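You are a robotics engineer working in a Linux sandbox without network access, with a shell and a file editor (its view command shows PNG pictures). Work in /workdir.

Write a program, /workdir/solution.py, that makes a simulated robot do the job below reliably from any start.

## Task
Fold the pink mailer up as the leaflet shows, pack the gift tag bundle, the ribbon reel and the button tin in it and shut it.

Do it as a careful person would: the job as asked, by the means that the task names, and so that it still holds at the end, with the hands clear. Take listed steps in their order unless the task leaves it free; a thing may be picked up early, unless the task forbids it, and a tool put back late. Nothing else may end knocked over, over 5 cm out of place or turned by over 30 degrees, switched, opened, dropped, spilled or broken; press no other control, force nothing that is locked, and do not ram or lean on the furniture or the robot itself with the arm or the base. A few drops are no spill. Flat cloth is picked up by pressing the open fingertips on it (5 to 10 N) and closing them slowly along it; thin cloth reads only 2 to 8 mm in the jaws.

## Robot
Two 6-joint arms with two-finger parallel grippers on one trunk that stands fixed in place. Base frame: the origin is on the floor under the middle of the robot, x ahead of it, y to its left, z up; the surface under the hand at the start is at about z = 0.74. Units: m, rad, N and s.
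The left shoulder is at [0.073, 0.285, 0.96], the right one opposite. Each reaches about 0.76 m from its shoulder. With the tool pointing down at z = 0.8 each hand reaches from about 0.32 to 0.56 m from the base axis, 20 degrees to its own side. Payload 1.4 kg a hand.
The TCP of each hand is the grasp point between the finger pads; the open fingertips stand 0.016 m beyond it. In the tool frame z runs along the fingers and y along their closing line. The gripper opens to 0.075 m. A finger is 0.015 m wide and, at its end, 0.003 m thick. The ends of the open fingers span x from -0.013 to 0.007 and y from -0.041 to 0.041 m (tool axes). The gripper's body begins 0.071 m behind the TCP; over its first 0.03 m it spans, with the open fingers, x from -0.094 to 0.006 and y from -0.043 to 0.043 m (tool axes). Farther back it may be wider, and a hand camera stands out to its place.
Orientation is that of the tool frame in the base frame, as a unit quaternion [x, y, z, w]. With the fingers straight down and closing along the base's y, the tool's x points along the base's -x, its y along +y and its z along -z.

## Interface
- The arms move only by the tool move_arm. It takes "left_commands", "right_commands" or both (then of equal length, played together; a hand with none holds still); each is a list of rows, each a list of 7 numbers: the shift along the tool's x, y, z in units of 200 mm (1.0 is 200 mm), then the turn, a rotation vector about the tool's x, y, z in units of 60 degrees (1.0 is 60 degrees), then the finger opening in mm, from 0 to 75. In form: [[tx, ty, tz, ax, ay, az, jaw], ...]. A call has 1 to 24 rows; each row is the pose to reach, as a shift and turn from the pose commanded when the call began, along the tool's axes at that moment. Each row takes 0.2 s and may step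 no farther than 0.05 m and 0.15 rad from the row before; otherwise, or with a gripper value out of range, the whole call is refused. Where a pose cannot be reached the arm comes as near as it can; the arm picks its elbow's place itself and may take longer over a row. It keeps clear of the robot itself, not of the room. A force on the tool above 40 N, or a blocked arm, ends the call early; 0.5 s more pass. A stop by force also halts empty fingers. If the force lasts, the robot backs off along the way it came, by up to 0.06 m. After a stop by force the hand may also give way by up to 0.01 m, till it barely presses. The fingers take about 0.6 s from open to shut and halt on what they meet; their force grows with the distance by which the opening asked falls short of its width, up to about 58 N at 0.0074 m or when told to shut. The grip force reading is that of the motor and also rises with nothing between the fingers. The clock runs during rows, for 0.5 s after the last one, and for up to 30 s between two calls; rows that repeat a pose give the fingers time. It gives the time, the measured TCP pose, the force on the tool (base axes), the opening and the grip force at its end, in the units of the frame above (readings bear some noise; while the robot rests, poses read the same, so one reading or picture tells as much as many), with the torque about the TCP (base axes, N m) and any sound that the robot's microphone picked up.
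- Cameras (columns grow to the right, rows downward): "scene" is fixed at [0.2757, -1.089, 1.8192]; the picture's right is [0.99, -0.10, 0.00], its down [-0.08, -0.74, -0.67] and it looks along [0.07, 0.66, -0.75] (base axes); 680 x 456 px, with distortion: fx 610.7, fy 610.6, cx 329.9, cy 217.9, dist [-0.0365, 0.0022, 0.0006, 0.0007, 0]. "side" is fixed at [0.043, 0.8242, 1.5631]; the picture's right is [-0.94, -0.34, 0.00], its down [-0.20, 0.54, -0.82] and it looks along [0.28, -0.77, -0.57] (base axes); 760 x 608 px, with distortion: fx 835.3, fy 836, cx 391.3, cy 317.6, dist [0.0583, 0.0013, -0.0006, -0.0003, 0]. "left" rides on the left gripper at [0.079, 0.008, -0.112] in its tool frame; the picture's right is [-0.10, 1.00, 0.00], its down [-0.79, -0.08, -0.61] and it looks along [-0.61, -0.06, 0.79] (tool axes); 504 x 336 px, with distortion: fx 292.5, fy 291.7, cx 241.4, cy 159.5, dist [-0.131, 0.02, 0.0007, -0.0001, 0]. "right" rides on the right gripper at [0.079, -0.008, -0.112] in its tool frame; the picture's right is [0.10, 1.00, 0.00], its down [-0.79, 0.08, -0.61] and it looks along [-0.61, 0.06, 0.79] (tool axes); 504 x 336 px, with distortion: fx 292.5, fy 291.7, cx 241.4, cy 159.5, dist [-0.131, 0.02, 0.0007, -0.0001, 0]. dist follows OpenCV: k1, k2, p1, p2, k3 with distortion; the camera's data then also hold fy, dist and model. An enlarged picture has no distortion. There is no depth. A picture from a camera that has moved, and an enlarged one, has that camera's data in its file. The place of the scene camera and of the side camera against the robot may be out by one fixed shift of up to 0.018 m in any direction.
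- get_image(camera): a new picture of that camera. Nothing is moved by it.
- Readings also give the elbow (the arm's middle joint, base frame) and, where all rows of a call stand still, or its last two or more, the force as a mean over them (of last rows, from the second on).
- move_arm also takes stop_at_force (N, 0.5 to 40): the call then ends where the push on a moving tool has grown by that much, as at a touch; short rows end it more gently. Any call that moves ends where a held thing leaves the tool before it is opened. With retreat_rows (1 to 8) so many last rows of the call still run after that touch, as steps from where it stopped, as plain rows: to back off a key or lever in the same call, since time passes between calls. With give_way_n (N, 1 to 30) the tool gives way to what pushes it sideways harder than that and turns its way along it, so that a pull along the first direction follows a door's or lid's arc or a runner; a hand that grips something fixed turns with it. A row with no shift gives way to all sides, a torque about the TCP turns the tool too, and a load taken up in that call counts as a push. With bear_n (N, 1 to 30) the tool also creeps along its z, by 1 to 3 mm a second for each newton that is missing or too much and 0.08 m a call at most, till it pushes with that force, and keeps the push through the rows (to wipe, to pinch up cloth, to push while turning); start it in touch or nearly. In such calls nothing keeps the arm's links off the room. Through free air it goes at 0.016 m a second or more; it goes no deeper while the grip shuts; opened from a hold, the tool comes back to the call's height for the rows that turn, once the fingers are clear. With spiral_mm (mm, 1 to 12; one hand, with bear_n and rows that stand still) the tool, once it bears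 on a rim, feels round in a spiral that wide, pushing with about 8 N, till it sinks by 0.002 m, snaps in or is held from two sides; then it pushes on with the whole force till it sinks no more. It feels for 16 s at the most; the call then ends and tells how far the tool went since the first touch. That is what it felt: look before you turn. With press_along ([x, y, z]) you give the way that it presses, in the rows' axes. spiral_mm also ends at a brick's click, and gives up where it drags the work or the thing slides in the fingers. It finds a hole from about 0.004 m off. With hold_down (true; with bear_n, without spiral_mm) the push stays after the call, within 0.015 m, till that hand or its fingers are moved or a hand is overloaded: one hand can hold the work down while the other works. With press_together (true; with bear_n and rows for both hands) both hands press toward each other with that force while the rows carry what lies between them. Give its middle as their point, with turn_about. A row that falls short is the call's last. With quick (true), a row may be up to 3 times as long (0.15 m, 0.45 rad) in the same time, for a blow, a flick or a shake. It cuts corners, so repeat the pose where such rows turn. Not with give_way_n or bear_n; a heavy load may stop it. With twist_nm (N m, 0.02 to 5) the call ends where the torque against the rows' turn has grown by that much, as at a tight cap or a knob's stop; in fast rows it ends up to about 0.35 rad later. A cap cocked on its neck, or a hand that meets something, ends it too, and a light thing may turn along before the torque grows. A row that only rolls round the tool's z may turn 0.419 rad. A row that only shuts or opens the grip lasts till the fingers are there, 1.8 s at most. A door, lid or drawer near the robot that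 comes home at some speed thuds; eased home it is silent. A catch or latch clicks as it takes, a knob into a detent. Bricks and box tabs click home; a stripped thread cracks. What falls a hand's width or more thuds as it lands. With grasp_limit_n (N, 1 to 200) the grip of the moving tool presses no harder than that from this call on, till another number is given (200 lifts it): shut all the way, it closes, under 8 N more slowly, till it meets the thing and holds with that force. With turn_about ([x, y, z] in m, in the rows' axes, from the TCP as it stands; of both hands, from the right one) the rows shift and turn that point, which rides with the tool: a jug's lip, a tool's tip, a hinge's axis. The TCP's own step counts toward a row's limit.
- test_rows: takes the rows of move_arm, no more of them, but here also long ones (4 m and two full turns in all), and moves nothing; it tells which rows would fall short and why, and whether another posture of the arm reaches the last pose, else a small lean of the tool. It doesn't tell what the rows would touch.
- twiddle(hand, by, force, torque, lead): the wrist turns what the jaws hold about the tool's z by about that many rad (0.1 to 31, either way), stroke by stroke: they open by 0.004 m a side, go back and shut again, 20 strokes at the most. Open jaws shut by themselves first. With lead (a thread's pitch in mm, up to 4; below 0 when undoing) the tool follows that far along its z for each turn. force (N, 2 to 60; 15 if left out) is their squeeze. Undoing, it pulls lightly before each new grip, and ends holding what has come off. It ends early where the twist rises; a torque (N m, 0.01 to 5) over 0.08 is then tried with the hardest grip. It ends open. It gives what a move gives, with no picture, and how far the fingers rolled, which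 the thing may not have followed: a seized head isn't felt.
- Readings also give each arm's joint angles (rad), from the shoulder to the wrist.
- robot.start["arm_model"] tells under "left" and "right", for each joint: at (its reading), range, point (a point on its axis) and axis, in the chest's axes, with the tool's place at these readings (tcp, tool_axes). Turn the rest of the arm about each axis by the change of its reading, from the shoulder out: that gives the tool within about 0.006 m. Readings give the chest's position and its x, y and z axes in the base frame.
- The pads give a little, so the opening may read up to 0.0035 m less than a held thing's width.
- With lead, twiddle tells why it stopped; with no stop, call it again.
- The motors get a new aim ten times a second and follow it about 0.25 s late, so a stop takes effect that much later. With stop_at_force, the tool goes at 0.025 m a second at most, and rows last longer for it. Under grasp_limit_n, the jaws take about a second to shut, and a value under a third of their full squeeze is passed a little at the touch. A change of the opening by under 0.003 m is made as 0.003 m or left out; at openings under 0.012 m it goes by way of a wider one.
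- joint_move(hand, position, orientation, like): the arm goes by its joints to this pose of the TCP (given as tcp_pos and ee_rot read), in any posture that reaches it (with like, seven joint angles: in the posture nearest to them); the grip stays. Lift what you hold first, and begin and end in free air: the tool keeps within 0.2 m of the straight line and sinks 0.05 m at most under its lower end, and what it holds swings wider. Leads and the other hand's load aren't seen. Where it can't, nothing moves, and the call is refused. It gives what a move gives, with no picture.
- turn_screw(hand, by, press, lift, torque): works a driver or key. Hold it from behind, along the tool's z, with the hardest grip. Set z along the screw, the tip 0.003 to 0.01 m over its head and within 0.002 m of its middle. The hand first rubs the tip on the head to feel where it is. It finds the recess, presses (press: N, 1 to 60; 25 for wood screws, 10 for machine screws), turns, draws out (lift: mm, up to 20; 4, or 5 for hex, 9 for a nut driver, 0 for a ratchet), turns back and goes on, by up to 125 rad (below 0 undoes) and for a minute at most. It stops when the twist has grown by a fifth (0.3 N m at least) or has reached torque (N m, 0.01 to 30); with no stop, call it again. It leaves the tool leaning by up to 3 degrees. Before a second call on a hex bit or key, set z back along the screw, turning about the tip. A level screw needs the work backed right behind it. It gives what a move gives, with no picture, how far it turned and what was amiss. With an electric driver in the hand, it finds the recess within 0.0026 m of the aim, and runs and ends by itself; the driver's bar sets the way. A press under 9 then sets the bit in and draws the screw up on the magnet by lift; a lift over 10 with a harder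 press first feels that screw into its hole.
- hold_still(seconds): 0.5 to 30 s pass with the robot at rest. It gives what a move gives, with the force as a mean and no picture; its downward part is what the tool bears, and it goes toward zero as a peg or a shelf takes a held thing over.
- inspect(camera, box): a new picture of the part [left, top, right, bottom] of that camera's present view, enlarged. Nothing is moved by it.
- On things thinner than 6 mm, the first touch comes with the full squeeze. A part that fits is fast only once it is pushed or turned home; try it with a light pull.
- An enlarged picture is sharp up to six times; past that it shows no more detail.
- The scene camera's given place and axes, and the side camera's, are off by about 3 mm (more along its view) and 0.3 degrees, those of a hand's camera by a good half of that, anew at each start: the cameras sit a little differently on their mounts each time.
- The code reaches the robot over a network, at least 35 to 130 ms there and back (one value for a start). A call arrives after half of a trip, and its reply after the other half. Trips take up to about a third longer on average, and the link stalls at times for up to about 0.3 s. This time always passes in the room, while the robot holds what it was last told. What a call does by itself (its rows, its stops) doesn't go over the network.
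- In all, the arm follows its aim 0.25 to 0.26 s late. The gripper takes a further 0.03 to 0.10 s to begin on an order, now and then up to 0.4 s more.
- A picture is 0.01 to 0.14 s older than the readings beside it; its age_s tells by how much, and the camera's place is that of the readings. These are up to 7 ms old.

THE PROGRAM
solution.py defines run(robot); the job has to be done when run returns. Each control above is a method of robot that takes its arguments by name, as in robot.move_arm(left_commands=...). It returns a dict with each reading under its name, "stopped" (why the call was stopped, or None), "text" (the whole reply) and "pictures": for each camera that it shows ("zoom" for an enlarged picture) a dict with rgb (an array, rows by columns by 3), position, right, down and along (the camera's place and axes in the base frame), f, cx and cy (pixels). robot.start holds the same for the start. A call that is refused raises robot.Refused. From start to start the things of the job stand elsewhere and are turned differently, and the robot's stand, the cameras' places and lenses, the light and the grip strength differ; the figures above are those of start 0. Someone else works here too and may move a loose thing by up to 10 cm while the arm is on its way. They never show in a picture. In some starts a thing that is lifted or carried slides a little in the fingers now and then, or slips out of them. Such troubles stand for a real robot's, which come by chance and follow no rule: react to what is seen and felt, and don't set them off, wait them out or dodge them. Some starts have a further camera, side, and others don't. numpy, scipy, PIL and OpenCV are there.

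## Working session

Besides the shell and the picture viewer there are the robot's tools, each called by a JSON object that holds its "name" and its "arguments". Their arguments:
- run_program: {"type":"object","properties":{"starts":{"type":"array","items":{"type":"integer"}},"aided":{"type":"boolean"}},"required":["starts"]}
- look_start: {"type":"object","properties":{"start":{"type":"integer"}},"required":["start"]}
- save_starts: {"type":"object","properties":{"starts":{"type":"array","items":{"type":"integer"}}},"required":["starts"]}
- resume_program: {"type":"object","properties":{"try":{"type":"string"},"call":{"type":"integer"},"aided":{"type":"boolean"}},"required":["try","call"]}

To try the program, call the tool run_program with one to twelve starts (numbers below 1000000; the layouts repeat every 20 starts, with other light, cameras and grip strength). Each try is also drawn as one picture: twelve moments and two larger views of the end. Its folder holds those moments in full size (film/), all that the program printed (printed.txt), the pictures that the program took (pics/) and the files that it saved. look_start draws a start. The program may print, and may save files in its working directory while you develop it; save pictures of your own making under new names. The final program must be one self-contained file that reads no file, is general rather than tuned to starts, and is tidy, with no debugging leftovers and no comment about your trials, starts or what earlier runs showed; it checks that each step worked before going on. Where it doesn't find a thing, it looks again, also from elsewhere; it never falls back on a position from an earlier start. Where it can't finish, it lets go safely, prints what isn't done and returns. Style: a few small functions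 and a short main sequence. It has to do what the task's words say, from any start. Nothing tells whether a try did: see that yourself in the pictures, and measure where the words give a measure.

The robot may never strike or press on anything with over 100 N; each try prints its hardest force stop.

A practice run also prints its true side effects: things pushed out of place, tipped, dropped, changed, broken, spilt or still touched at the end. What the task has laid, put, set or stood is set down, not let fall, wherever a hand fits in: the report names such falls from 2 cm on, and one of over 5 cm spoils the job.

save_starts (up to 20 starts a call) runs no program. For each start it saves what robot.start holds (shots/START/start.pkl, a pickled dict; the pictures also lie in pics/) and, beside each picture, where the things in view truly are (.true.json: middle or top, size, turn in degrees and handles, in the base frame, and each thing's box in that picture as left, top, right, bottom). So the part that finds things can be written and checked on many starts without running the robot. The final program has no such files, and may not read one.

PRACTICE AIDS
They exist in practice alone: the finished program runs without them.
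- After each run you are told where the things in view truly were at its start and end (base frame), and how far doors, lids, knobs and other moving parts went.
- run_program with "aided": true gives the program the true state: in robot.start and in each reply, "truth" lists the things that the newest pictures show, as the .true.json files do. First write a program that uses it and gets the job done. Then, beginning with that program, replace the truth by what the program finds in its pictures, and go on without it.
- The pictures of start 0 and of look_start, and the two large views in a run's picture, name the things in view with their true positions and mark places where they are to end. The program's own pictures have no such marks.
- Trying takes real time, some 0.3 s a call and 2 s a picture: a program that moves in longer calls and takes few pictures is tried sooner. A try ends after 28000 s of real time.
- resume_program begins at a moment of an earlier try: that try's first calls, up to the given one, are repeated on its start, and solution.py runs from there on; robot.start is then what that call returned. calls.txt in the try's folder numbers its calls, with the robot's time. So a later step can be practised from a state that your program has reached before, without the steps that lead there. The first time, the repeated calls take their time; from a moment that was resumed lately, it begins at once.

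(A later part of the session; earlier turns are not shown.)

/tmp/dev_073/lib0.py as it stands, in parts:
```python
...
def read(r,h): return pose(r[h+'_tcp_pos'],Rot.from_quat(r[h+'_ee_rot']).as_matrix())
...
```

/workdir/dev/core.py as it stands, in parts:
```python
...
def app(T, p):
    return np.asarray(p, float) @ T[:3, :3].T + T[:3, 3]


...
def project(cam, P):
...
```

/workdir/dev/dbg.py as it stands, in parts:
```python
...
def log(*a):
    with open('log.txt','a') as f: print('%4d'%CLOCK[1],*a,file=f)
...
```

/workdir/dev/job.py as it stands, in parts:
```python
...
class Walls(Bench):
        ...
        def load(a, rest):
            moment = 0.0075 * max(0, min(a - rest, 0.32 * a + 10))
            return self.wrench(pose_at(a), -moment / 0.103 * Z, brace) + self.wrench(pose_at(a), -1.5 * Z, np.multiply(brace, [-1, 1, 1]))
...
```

```bash
cd /workdir; for s in 68 72 70 61 71; do echo == $s; awk '/CK ck6.*lower_lid/{f=1} f' runs/075_start$s/log.txt | cut -c1-170; done
```

```text
== 68
 546 CK ck6_546 lower_lid t=733
 547 ~lower_lid:1287 R (-12 -30 94) e(-0 -5 -1) F(-0 -1 8) w31.3
 549 snap lower_lid lid=33 flap=144 (-19.5 -6.0 2.1)
 553 look lower_lid/look (419.8 -9.2 1.8) moved(-8.0 -5.6 1.4) err(-0.5 0.5 -0.7) lid=34/33 flap=144/144 tL=90/81 iL=90/98 tR=90/81 iR=90/98
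 554 ~lower_lid:1292 R (-9 -18 73) e(35 7 24) F(0 -4 13) w56.7
 556 snap lower_lid lid=32 flap=111 (-12.5 1.8 -1.3)
 557 ~lower_lid:1293 R (-14 -21 68) e(30 4 20) F(1 -3 18) w57.0
 559 snap lower_lid lid=32 flap=110 (-12.5 1.8 -1.3)
 560 ~lower_lid:1294 R (-40 -27 141) e(4 -2 2) F(0 -1 -5) w59.1
 562 snap lower_lid lid=15 flap=82 (-43.6 -4.5 -3.3)
 575 look shut/look (378.0 -18.3 0.2) moved(-42.1 -7.8 -1.6) err(-0.4 0.7 -0.3) lid=101/? flap=90/83 tL=90/81 iL=90/98 tR=90/81 iR=90/98
 575 CK ck7_575 end t=750
 577 done t=750 real=1712 wR=96 tR=81 wL=89 oR=90 iR=98 feR=89 tL=81 oL=90 iL=98 feL=89 flap=83 base=0
== 72
 567 CK ck6_567 lower_lid t=695
 568 ~lower_lid:1287 R (-11 -29 94) e(1 -4 -1) F(0 -2 6) w31.3
 570 snap lower_lid lid=34 flap=143 (-17.1 -8.0 1.3)
 582 look lower_lid/look (422.0 -6.4 1.0) moved(-5.0 -7.4 0.9) err(0.1 -0.4 -0.4) lid=36/34 flap=140/143 tL=90/82
 583 ~lower_lid:1292 R (-6 -17 75) e(37 8 25) F(-1 -2 14) w58.6
 585 snap lower_lid lid=28 flap=101 (-10.1 1.5 -0.6)
 586 ~lower_lid:1293 R (-12 -17 70) e(31 8 21) F(-1 -3 20) w58.6
 588 snap lower_lid lid=28 flap=100 (-10.1 1.5 -0.6)
 589 ~lower_lid:1294 R (-38 -30 139) e(5 -5 -0) F(1 0 -4) w57.7
 591 snap lower_lid lid=14 flap=78 (-49.2 -5.1 -1.6)
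 604 look shut/look (375.6 -17.0 1.3) moved(-46.5 -9.8 0.3) err(-0.3 -0.7 -0.1) lid=85/? tL=90/82 iL=90/97 wR=90/96
 604 CK ck7_604 end t=712
 606 done t=712 real=1697 wR=96 tR=94 wL=89 oR=90 iR=85 feR=89 tL=82 beL=89 oL=90 iL=97 feL=89 base=0
== 70
 775 CK ck6_775 lower_lid t=815
 776 ~lower_lid:1287 R (-12 -23 95) e(-1 2 0) F(-1 -1 6) w30.9
 778 snap lower_lid lid=53 flap=113 (13.9 6.1 3.1)
 790 look lower_lid/look (446.9 4.0 2.5) moved(26.1 5.8 2.4) err(0.2 -0.3 -0.7) lid=56/53 flap=185/112 tL=90/80 iL=90/99
 791 ~lower_lid:1292 R (-36 -26 60) e(7 -1 11) F(-2 -2 15) w57.5
 793 snap lower_lid lid=82 flap=96 (11.0 3.8 1.7)
 794 ~lower_lid:1293 R (-37 -25 57) e(6 -0 8) F(-3 -2 20) w57.7
 796 snap lower_lid lid=83 flap=95 (11.0 3.8 1.7)
 797 ~lower_lid:1294 R (-38 -26 142) e(5 -1 3) F(0 0 -3) w57.6
 799 snap lower_lid lid=83 flap=95 (11.0 3.8 1.7)
 804 look shut/look (457.8 7.8 4.0) moved(11.2 3.3 1.4) err(0.2 -0.6 -0.3) lid=84/83 tL=90/80 iL=90/99 wL=90/104 wR=90/97
 804 CK ck7_804 end t=831
 806 done t=831 real=1961 tL=80 tR=94 feL=89 oL=90 wL=104 iL=99 oR=90 wR=97 beL=89 lid=83 flap=95 front=89 back=89 base=0
== 61
 559 CK ck6_559 lower_lid t=702
 560 ~lower_lid:1287 R (-12 -27 96) e(1 -2 2) F(1 -2 7) w31.2
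 562 snap lower_lid lid=37 flap=143 (-12.3 -3.9 0.1)
 574 look lower_lid/look (429.3 -6.0 0.0) moved(0.1 -4.1 0.2) err(0.3 -0.2 0.1) lid=38/37 flap=179/143 tL=90/82 iL=90/98
 575 ~lower_lid:1292 R (-6 -17 73) e(38 8 24) F(2 -1 10) w56.6
 577 snap lower_lid lid=41 flap=118 (-2.3 0.2 -0.1)
 578 STOP shut/lower_lid stopped in row 6 (right hand): the arm was blocked (hand on 
 580 FAILED a move was cut short @ shut/lower_lid/move/play t=714 real=1693 lid=42 flap=120 wR=96 tR=89 front=90 iR=90 back=92 oR=90 feR=89 beR=89 wL=90 tL=82 base=0
== 71
 613 CK ck6_613 lower_lid t=747
 614 ~lower_lid:1287 R (-12 -30 93) e(0 -5 -2) F(1 -2 6) w29.7
 616 snap lower_lid lid=34 flap=146 (-20.9 -3.6 1.2)
 628 look lower_lid/look (420.3 -6.3 2.1) moved(-9.3 -4.0 1.7) err(-0.4 -0.4 0.4) lid=34/34 flap=142/146 tR=90/80 iR=90/100
 629 ~lower_lid:1292 R (-5 -20 70) e(39 5 22) F(3 -0 12) w58.3
 631 snap lower_lid lid=37 flap=116 (-7.6 0.7 -0.4)
 632 STOP shut/lower_lid stopped in row 6 (right hand): the held thing left the tool;
 633 STOP shut/lower_lid stopped in row 4 (right hand): the arm was blocked (hand on 
 635 FAILED a move was cut short @ shut/lower_lid/move/play/play t=763 real=1731 lid=38 flap=119 wR=94 tR=80 iR=100 back=91 front=90 oR=90 feR=89 wL=92 tL=90 base=0
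```

```bash
cd /workdir/runs/075_start64/pics; ls | tail -42 | grep png | tr '\n' ' '; python3 - <<'E'
import cv2,glob,numpy as np
fs=sorted(glob.glob('*.png'))
z=[f for f in fs if 'zoom' in f]
E
```

```text
637_right.png 639_zoom.png 640_zoom.png 642_zoom.png 643_zoom.png 645_zoom.png 646_zoom.png 648_zoom.png 649_zoom.png 650_left.png 651_right.png 652_scene.png 653_side.png 654_left.png 655_right.png 656_zoom.png 657_zoom.png 658_left.png 659_right.png 660_scene.png 661_side.png 
```

```bash
cd /workdir/runs/075_start64/pics; python3 - <<'E'
import cv2,numpy as np
fs=['634_zoom','635_zoom','637_right','639_zoom','640_zoom','636_left']
ims=[]
for f in fs:
    im=cv2.imread(f+'.png');s=min(520/im.shape[1],440/im.shape[0]);im=cv2.resize(im,None,fx=s,fy=s,interpolation=cv2.INTER_AREA)
    o=np.zeros((440,520,3),np.uint8);o[:im.shape[0],:im.shape[1]]=im;ims.append(o)
cv2.imwrite('/tmp/m.png',np.vstack([np.hstack(ims[:3]),np.hstack(ims[3:])]))
E
```

```text
(no output)
```

View /tmp/m.png

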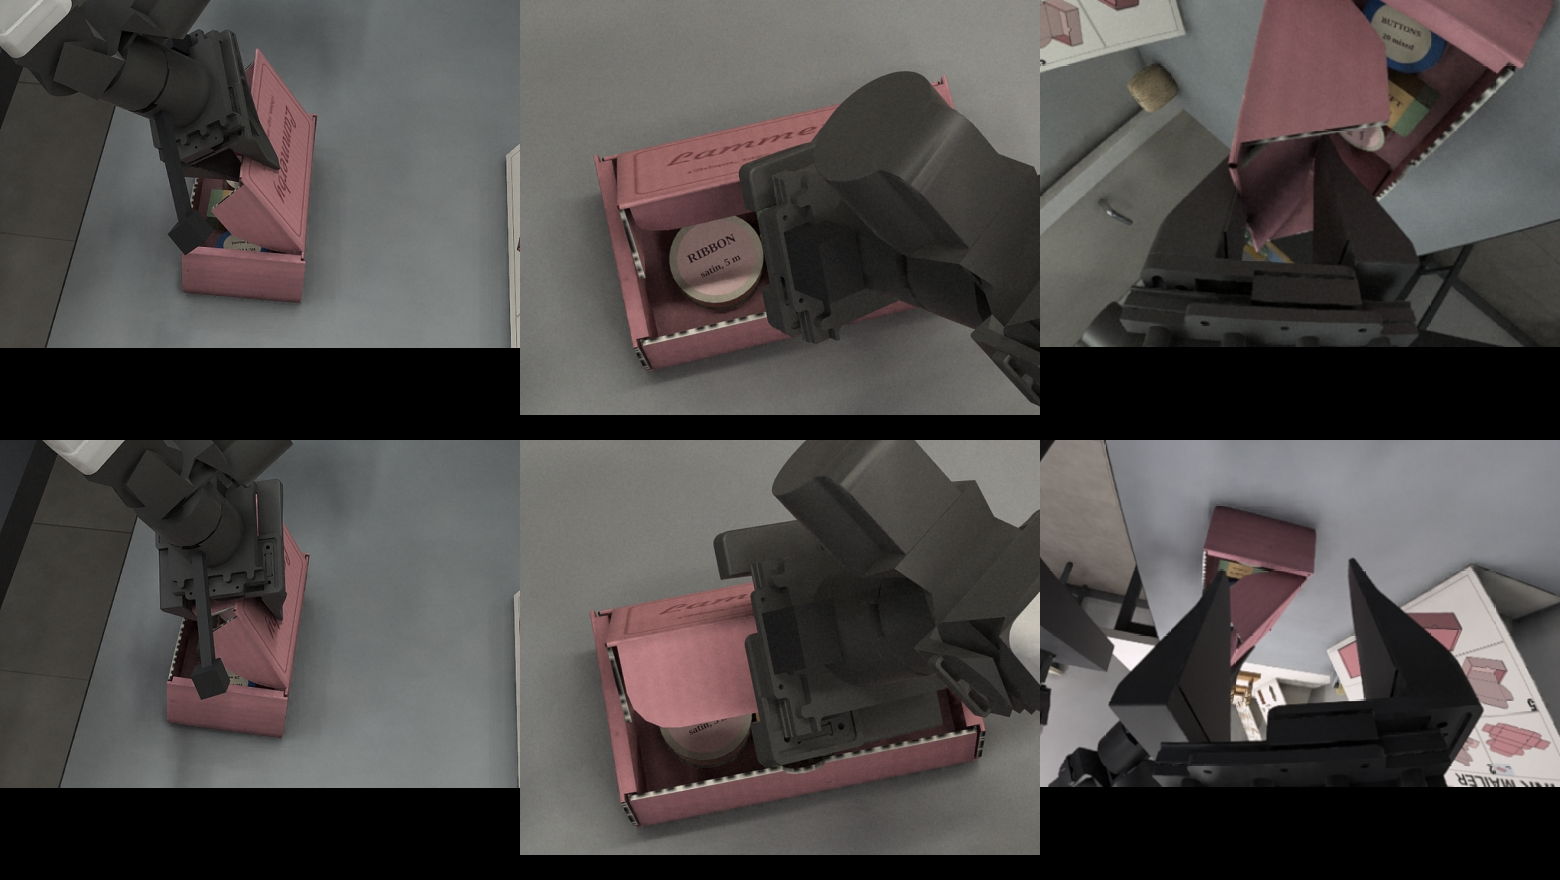

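```bash
cd /workdir/runs; python3 - <<'E'
import cv2,numpy as np,glob
ims=[]
for s in (64,68,72,61):
    calls=sorted(glob.glob('075_start%d/pics/*.png'%s))
    import pickle
    n=[int(l.split()[0]) for l in open('075_start%d/log.txt'%s) if 'look lower_lid' in l][0]
    d=pickle.load(open('075_start%d/look%04d.pkl'%(s,n),'rb'))
    exec(open('/workdir/dev/core.py').read())
    B=d['fit'][0]
    for k,v in ((0,-.085),(1,.085)):
        c=d['cams'][k];im=cv2.imdecode(c['jpg'],1)[...,::-1]
        u=project(c,app(B,[.015,v,.06]));r=c['f']*.05/np.linalg.norm(c['position']-B[:3,3])
        M=np.array([[190/r,0,190-u[0]*190/r],[0,190/r,190-u[1]*190/r]]);ims.append(cv2.warpAffine(np.ascontiguousarray(im),M,(380,380),flags=cv2.INTER_CUBIC))
m=np.vstack([np.hstack(ims[0::2]),np.hstack(ims[1::2])]);cv2.imwrite('/tmp/m.png',np.clip(m*1.35,0,255))
E
```

```text
[ WARN:0@0.349] global loadsave.cpp:1063 imwrite_ Unsupported depth image for selected encoder is fallbacked to CV_8U.
```

View /tmp/m.png

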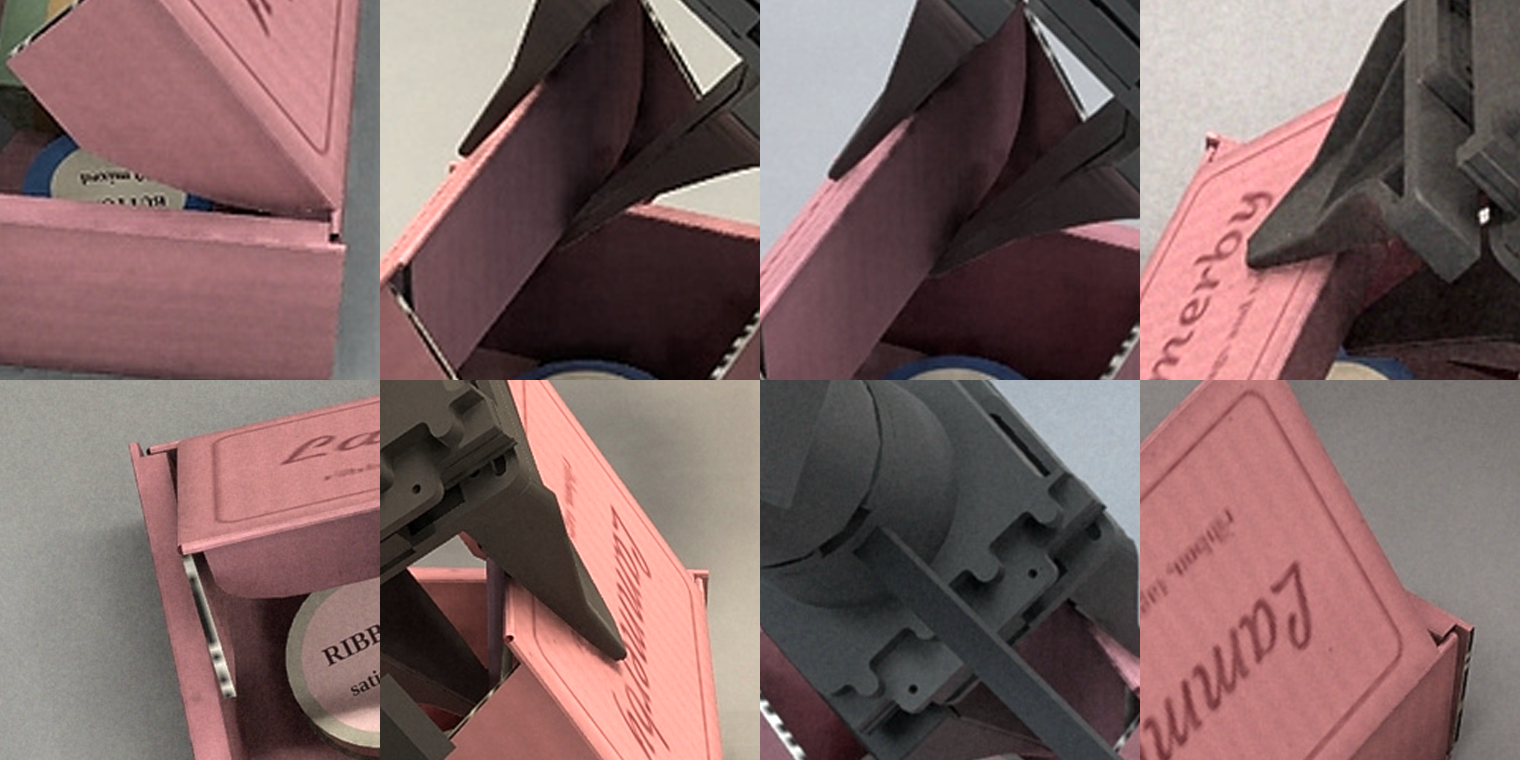

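```bash
cd /workdir; cat dev/old/h3.py | head -70; for r in runs/06[01]*; do echo == $r; cut -c1-170 $r/printed.txt | head -40; done; awk '/CK ck5/{f=1} f' runs/075_start70/log.txt | grep -v '~\|snap' | cut -c1-160 | head -40
```

```text
def track(job,R,label,move=True):
    job.side_snap(R,label)
    if move: job.B=job.gauge@truth_box(job.eyes.last)
def run(robot):
    job=take(robot,'a9');rig=job.rig;L,R=rig.arms;self=job;arm=R
    job.side_snap(R,'alone');job.gauge=pose((job.B-truth_box(job.eyes.last))[:3,3]);print(bp(job.B))
    for lids in ((12, 18,26,34), (42, 50)):
        path, widths = zip(*[self.astride(arm, a, 124, max(0, a - 40), 36, 1, 0) for a in lids])
        rig.move({arm: list(path)}, jaw={arm: widths}, push={arm: [self.wrench(T, -2.5 * Z, (-51, -25, 0)) for T in path]}, step=0.01); track(job,R,'lid %d' % lids[-1])
    keys = np.array([(60, 34, 38, 33), (72, 34, 28, 33), (75, 34, 14, 46), (83, 34, 10, 58), (92,34,10,58)])
    for k in keys:
        rig.move({arm: self.on_lid(arm, *k)}, jaw={arm: [k[3]]}, push={arm: -4.5 * Z}, step=0.006); track(job,R,'lid %d' % k[0])
    rig.move({arm: arm.goal}, push={arm: -12 * Z}, wait=5); self.side_snap(arm, 'pressed')
    rig.move({arm: [pose([0, 0, z]) @ arm.goal for z in (0, 0.015, 0.09)]}, step=0.01); self.side_snap(arm, 'free')
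    snap(job.eyes,job.B,'','side',((-.07,.07),(-.13,.13),(0,.2)))
== runs/060_start13
   alone r tip [  9.3 -24.6 133. ] err [-6.7 -1.5 -4. ] F [-0.2  0.   6.8] w35.0
[alone] box (437.0 -2.0 0.0) tilt 0 z 1 Lin=92 Lliwi=96 Lto=87 Rbaea=89 Rin=86 Rliwi=93 Rou=90 Rto=93 ba=91 fr=90 li=6 tufl=123
(441.4 -6.3 0.1)
   lid 18 r tip [ -3.8 -29.2 118.6] err [-1.9 -4.3 -4.9] F [6.6 3.3 2.7] w32.6
[lid 18] box (423.0 -8.0 0.0) tilt 0 z 1 Lin=92 Lliwi=96 Lto=87 Rbaea=89 Rin=86 Rliwi=93 Rou=90 Rto=93 ba=91 fr=90 li=10 tufl=142
   lid 34 r tip [-20.9 -25.8 103.2] err [-2.2 -0.6 -2.8] F [5.9 3.7 0.9] w32.8
[lid 34] box (413.0 -10.0 2.0) tilt 1 z 2 Lliwi=96 Lto=87 Rbaea=89 Rfrea=89 Rin=86 Rliwi=93 Rou=90 Rto=93 ba=92 fr=90 li=28 tufl=138
   lid 50 r tip [-31.  -27.8  83.7] err [-1.1 -2.5 -0.7] F [-0.1 -0.7  7. ] w32.8
[lid 50] box (403.0 -13.0 3.0) tilt 0 z 1 Lliwi=96 Rbaea=89 Rfrea=89 Rin=86 Rliwi=93 Rou=90 Rto=93 ba=91 fr=90 li=44 tufl=137
   lid 62 r tip [-30.3 -24.4  73.4] err [3.6 0.5 7. ] F [ 0.8 -1.9  7. ] w33.0
[lid 62] box (398.0 -14.0 3.0) tilt 0 z 1 Lliwi=96 Rbaea=89 Rfrea=89 Rin=86 Rliwi=93 Rou=90 Rto=93 ba=91 fr=90 li=52 tufl=136
   lid 70 r tip [-32.6 -23.6  60.6] err [2.1 1.3 6.3] F [ 0.2 -0.9  7.3] w36.3
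[lid 70] box (399.0 -14.0 3.0) tilt 0 z 1 Lliwi=96 Lto=87 Rbaea=89 Rin=86 Rliwi=93 Rou=90 Rto=93 ba=91 fr=90 li=63 tufl=128
   lid 76 r tip [-40.7 -19.2  65.5] err [20.6  5.3 16.6] F [-4.8 -2.1  7.4] w57.2
[lid 76] box (404.0 -10.0 2.0) tilt 0 z 1 Lliwi=96 Rbaea=89 Rfrea=90 Rin=86 Rliwi=93 Rou=90 Rto=93 ba=91 fr=90 li=51 tufl=98
   lid 84 r tip [-40.4 -14.7  70.8] err [29.8  9.8 24.8] F [-5.6 -4.3  9.6] w60.1
[lid 84] box (411.0 -1.0 1.0) tilt 0 z 1 Lliwi=96 Rbaea=89 Rfrea=90 Rin=86 Rliwi=93 Rou=90 Rto=93 ba=91 fr=90 li=48 tufl=97
   lid 92 r tip [-37.6 -14.1  66.5] err [34.7 10.4 25.2] F [-4.9 -4.1  9.5] w59.4
[lid 92] box (414.0 5.0 -1.0) tilt 0 z 2 Lliwi=96 Lto=87 Rbaea=90 Rin=86 Rliwi=93 Rou=90 Rto=93 ba=92 fr=90 li=53 tufl=113
   HEARD stops so far 1
STOP stopped in row 7 (right hand): the arm was blocked (hand on something outside); the commanded pose is now the measured one
Traceback (most recent call last):
  File "solution.py", line 1098, in run
    rig.move({arm: arm.goal}, push={arm: -12 * Z}, wait=5); self.side_snap(arm, 'pressed')
    ~~~~~~~~^^^^^^^^^^^^^^^^^^^^^^^^^^^^^^^^^^^^^^^^^^^^^^
  File "solution.py", line 262, in move
    ok = self.play(commands, jaws, **options)
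  File "solution.py", line 236, in play
    raise Failed('a move was cut short')
<run_path>.Failed: a move was cut short
== runs/061_start13
   alone r tip [  9.3 -24.6 133. ] err [-6.7 -1.5 -4. ] F [-0.2  0.   6.8] w35.0
[alone] box (437.0 -2.0 0.0) tilt 0 z 1 Lliwi=96 Rliwi=93 ba=91 fr=90 li=6 tufl=123
(441.4 -6.3 0.1)
   lid 34 r tip [-22.1 -29.2 102.1] err [-3.4 -4.  -3.8] F [4.  2.9 1.9] w31.5
[lid 34] box (420.0 -8.0 1.0) tilt 0 z 1 Lliwi=96 Rliwi=93 ba=92 fr=90 li=27 tufl=144
   lid 50 r tip [-28.1 -25.5  88.5] err [ 1.7 -0.7  4.3] F [ 1.1 -0.7  7.4] w31.7
[lid 50] box (408.0 -11.0 2.0) tilt 0 z 1 Lliwi=96 Rliwi=93 ba=92 fr=90 li=38 tufl=140
   lid 60 r tip [-33.  -22.8  68.7] err [-4.2  2.3 -1.6] F [1.2 0.6 6.3] w31.9
[lid 60] box (408.0 -11.0 1.0) tilt 0 z 1 Lliwi=96 Rliwi=93 ba=92 fr=90 li=61 tufl=131
   lid 72 r tip [-42.  -24.7  58.8] err [-3.8  0.3 -4.1] F [-3.7 -2.6  3.3] w31.9
[lid 72] box (406.0 -12.0 1.0) tilt 0 z 1 Lliwi=96 Rliwi=93 ba=92 fr=90 li=76 tufl=122
   lid 75 r tip [-55.6 -26.1  60.9] err [-0.8 -1.3 -3. ] F [-4.8 -3.3  3.6] w46.2
[lid 75] box (399.0 -15.0 0.0) tilt 0 z 1 Lliwi=96 Rliwi=93 ba=91 fr=89 li=79 tufl=99
   lid 83 r tip [-71.6 -26.9  54.2] err [-2.2 -2.  -2.2] F [0.7 0.8 4.3] w58.7
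[lid 83] box (391.0 -19.0 -1.0) tilt 0 z 1 Lliwi=96 Rliwi=93 ba=91 fr=89 li=85 tufl=94
   lid 92 r tip [-63.7 -22.9  46.8] err [6.6 1.9 1.5] F [5.2 1.6 2.7] w58.7
[lid 92] box (391.0 -20.0 -1.0) tilt 0 z 1 Lliwi=96 Rliwi=93 ba=91 fr=89 li=91 tufl=89
   pressed r tip [-67.3 -24.   45. ] err [ 3.  -0.1 -0.7] F [4.1 2.3 8.4] w59.0
[pressed] box (390.0 -20.0 -1.0) tilt 0 z 1 Lliwi=96 Rliwi=93 ba=91 fr=89 li=91 tufl=88
   free r tip [-70.4 -23.8 134.8] err [ 0.1  0.2 -1.4] F [-0.3 -1.3 -5.1] w58.5
[free] box (389.0 -21.0 -1.0) tilt 0 z 1 Rliwi=93 ba=91 fr=89 li=91 tufl=88
[] box (389.0 -21.0 -1.0) tilt 0 z 1 Rliwi=93 ba=91 fr=89 li=91 tufl=88
 612 CK ck5_612 fold the wings t=684
 616 look hold/look (412.0 -3.0 -40.8) err(1.0 -0.7 -0.0) front=89/? back=89/? tL=90/80 iL=90/99
 619 pinched fold/hold R (-52 -38 28) e(-0 4 2) F(-1 -1 0) w2.3
 627 look hold/look (432.3 0.5 0.5) err(0.6 -0.7 0.2) back=89/89 tL=90/80 iL=90/99
 627 CK ck5_627 fold_wing t=695
 636 pinched fold_wing/start_wing L (56 108 112) e(1 2 2) F(-11 -0 1) w2.0
 664 look fold_wing/look (432.6 -1.3 0.0) err(0.9 -1.6 -0.2) lid=-1/-2 tL=90/80 iL=90/99 wL=76/94
 664 CK ck5_664 fold_wing t=726
 679 look fold_wing/look (430.5 0.7 0.1) err(0.8 -0.5 -0.1) lid=-1/-2 tL=90/80 iL=90/99 wL=98/101
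 686 look hold/look (430.5 0.4 0.2) err(0.8 -0.8 -0.1) front=89/? back=88/? tL=90/80 iL=90/99
 689 pinched fold/hold L (-50 42 25) e(2 0 -1) F(5 -3 -0) w2.3
 697 look hold/look (433.2 -3.1 -0.5) err(0.5 -1.3 -0.8) back=88/89 tL=90/80 iL=90/99
 697 CK ck5_697 fold_wing t=754
 706 pinched fold_wing/start_wing R (55 -105 111) e(1 1 0) F(3 1 0) w2.1
 741 look fold_wing/look (430.9 -1.6 -0.6) err(1.2 -1.8 0.2) lid=1/-2 tL=90/80 iL=90/99 wR=96/97
 741 CK ck6_741 shut the lid t=782
 753 pinched fold_flap/start_flap R (58 -38 176) e(2 2 -0) F(-5 1 0) w2.1
 775 CK ck6_775 lower_lid t=815
 790 look lower_lid/look (446.9 4.0 2.5) moved(26.1 5.8 2.4) err(0.2 -0.3 -0.7) lid=56/53 flap=185/112 tL=90/80 iL=90/99
 804 look shut/look (457.8 7.8 4.0) moved(11.2 3.3 1.4) err(0.2 -0.6 -0.3) lid=84/83 tL=90/80 iL=90/99 wL=90/104 wR=90/97
 804 CK ck7_804 end t=831
 806 done t=831 real=1961 tL=80 tR=94 feL=89 oL=90 wL=104 iL=99 oR=90 wR=97 beL=89 lid=83 flap=95 front=89 back=89 base=0
```

```bash
cd /workdir; wc -l dev/*.py
```

```text
    31 dev/box.py
   135 dev/cal.py
   310 dev/core.py
   146 dev/dbg.py
    75 dev/dry.py
     7 dev/ed.py
    89 dev/geo.py
    89 dev/items.py
   533 dev/job.py
     8 dev/last.py
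     8 dev/lay.py
    79 dev/lib0.py
   188 dev/main.py
    14 dev/mont.py
    15 dev/off.py
    14 dev/plot.py
   206 dev/vis.py
    48 dev/vis0.py
     2 dev/x1.py
    16 dev/x2.py
  2013 total
```

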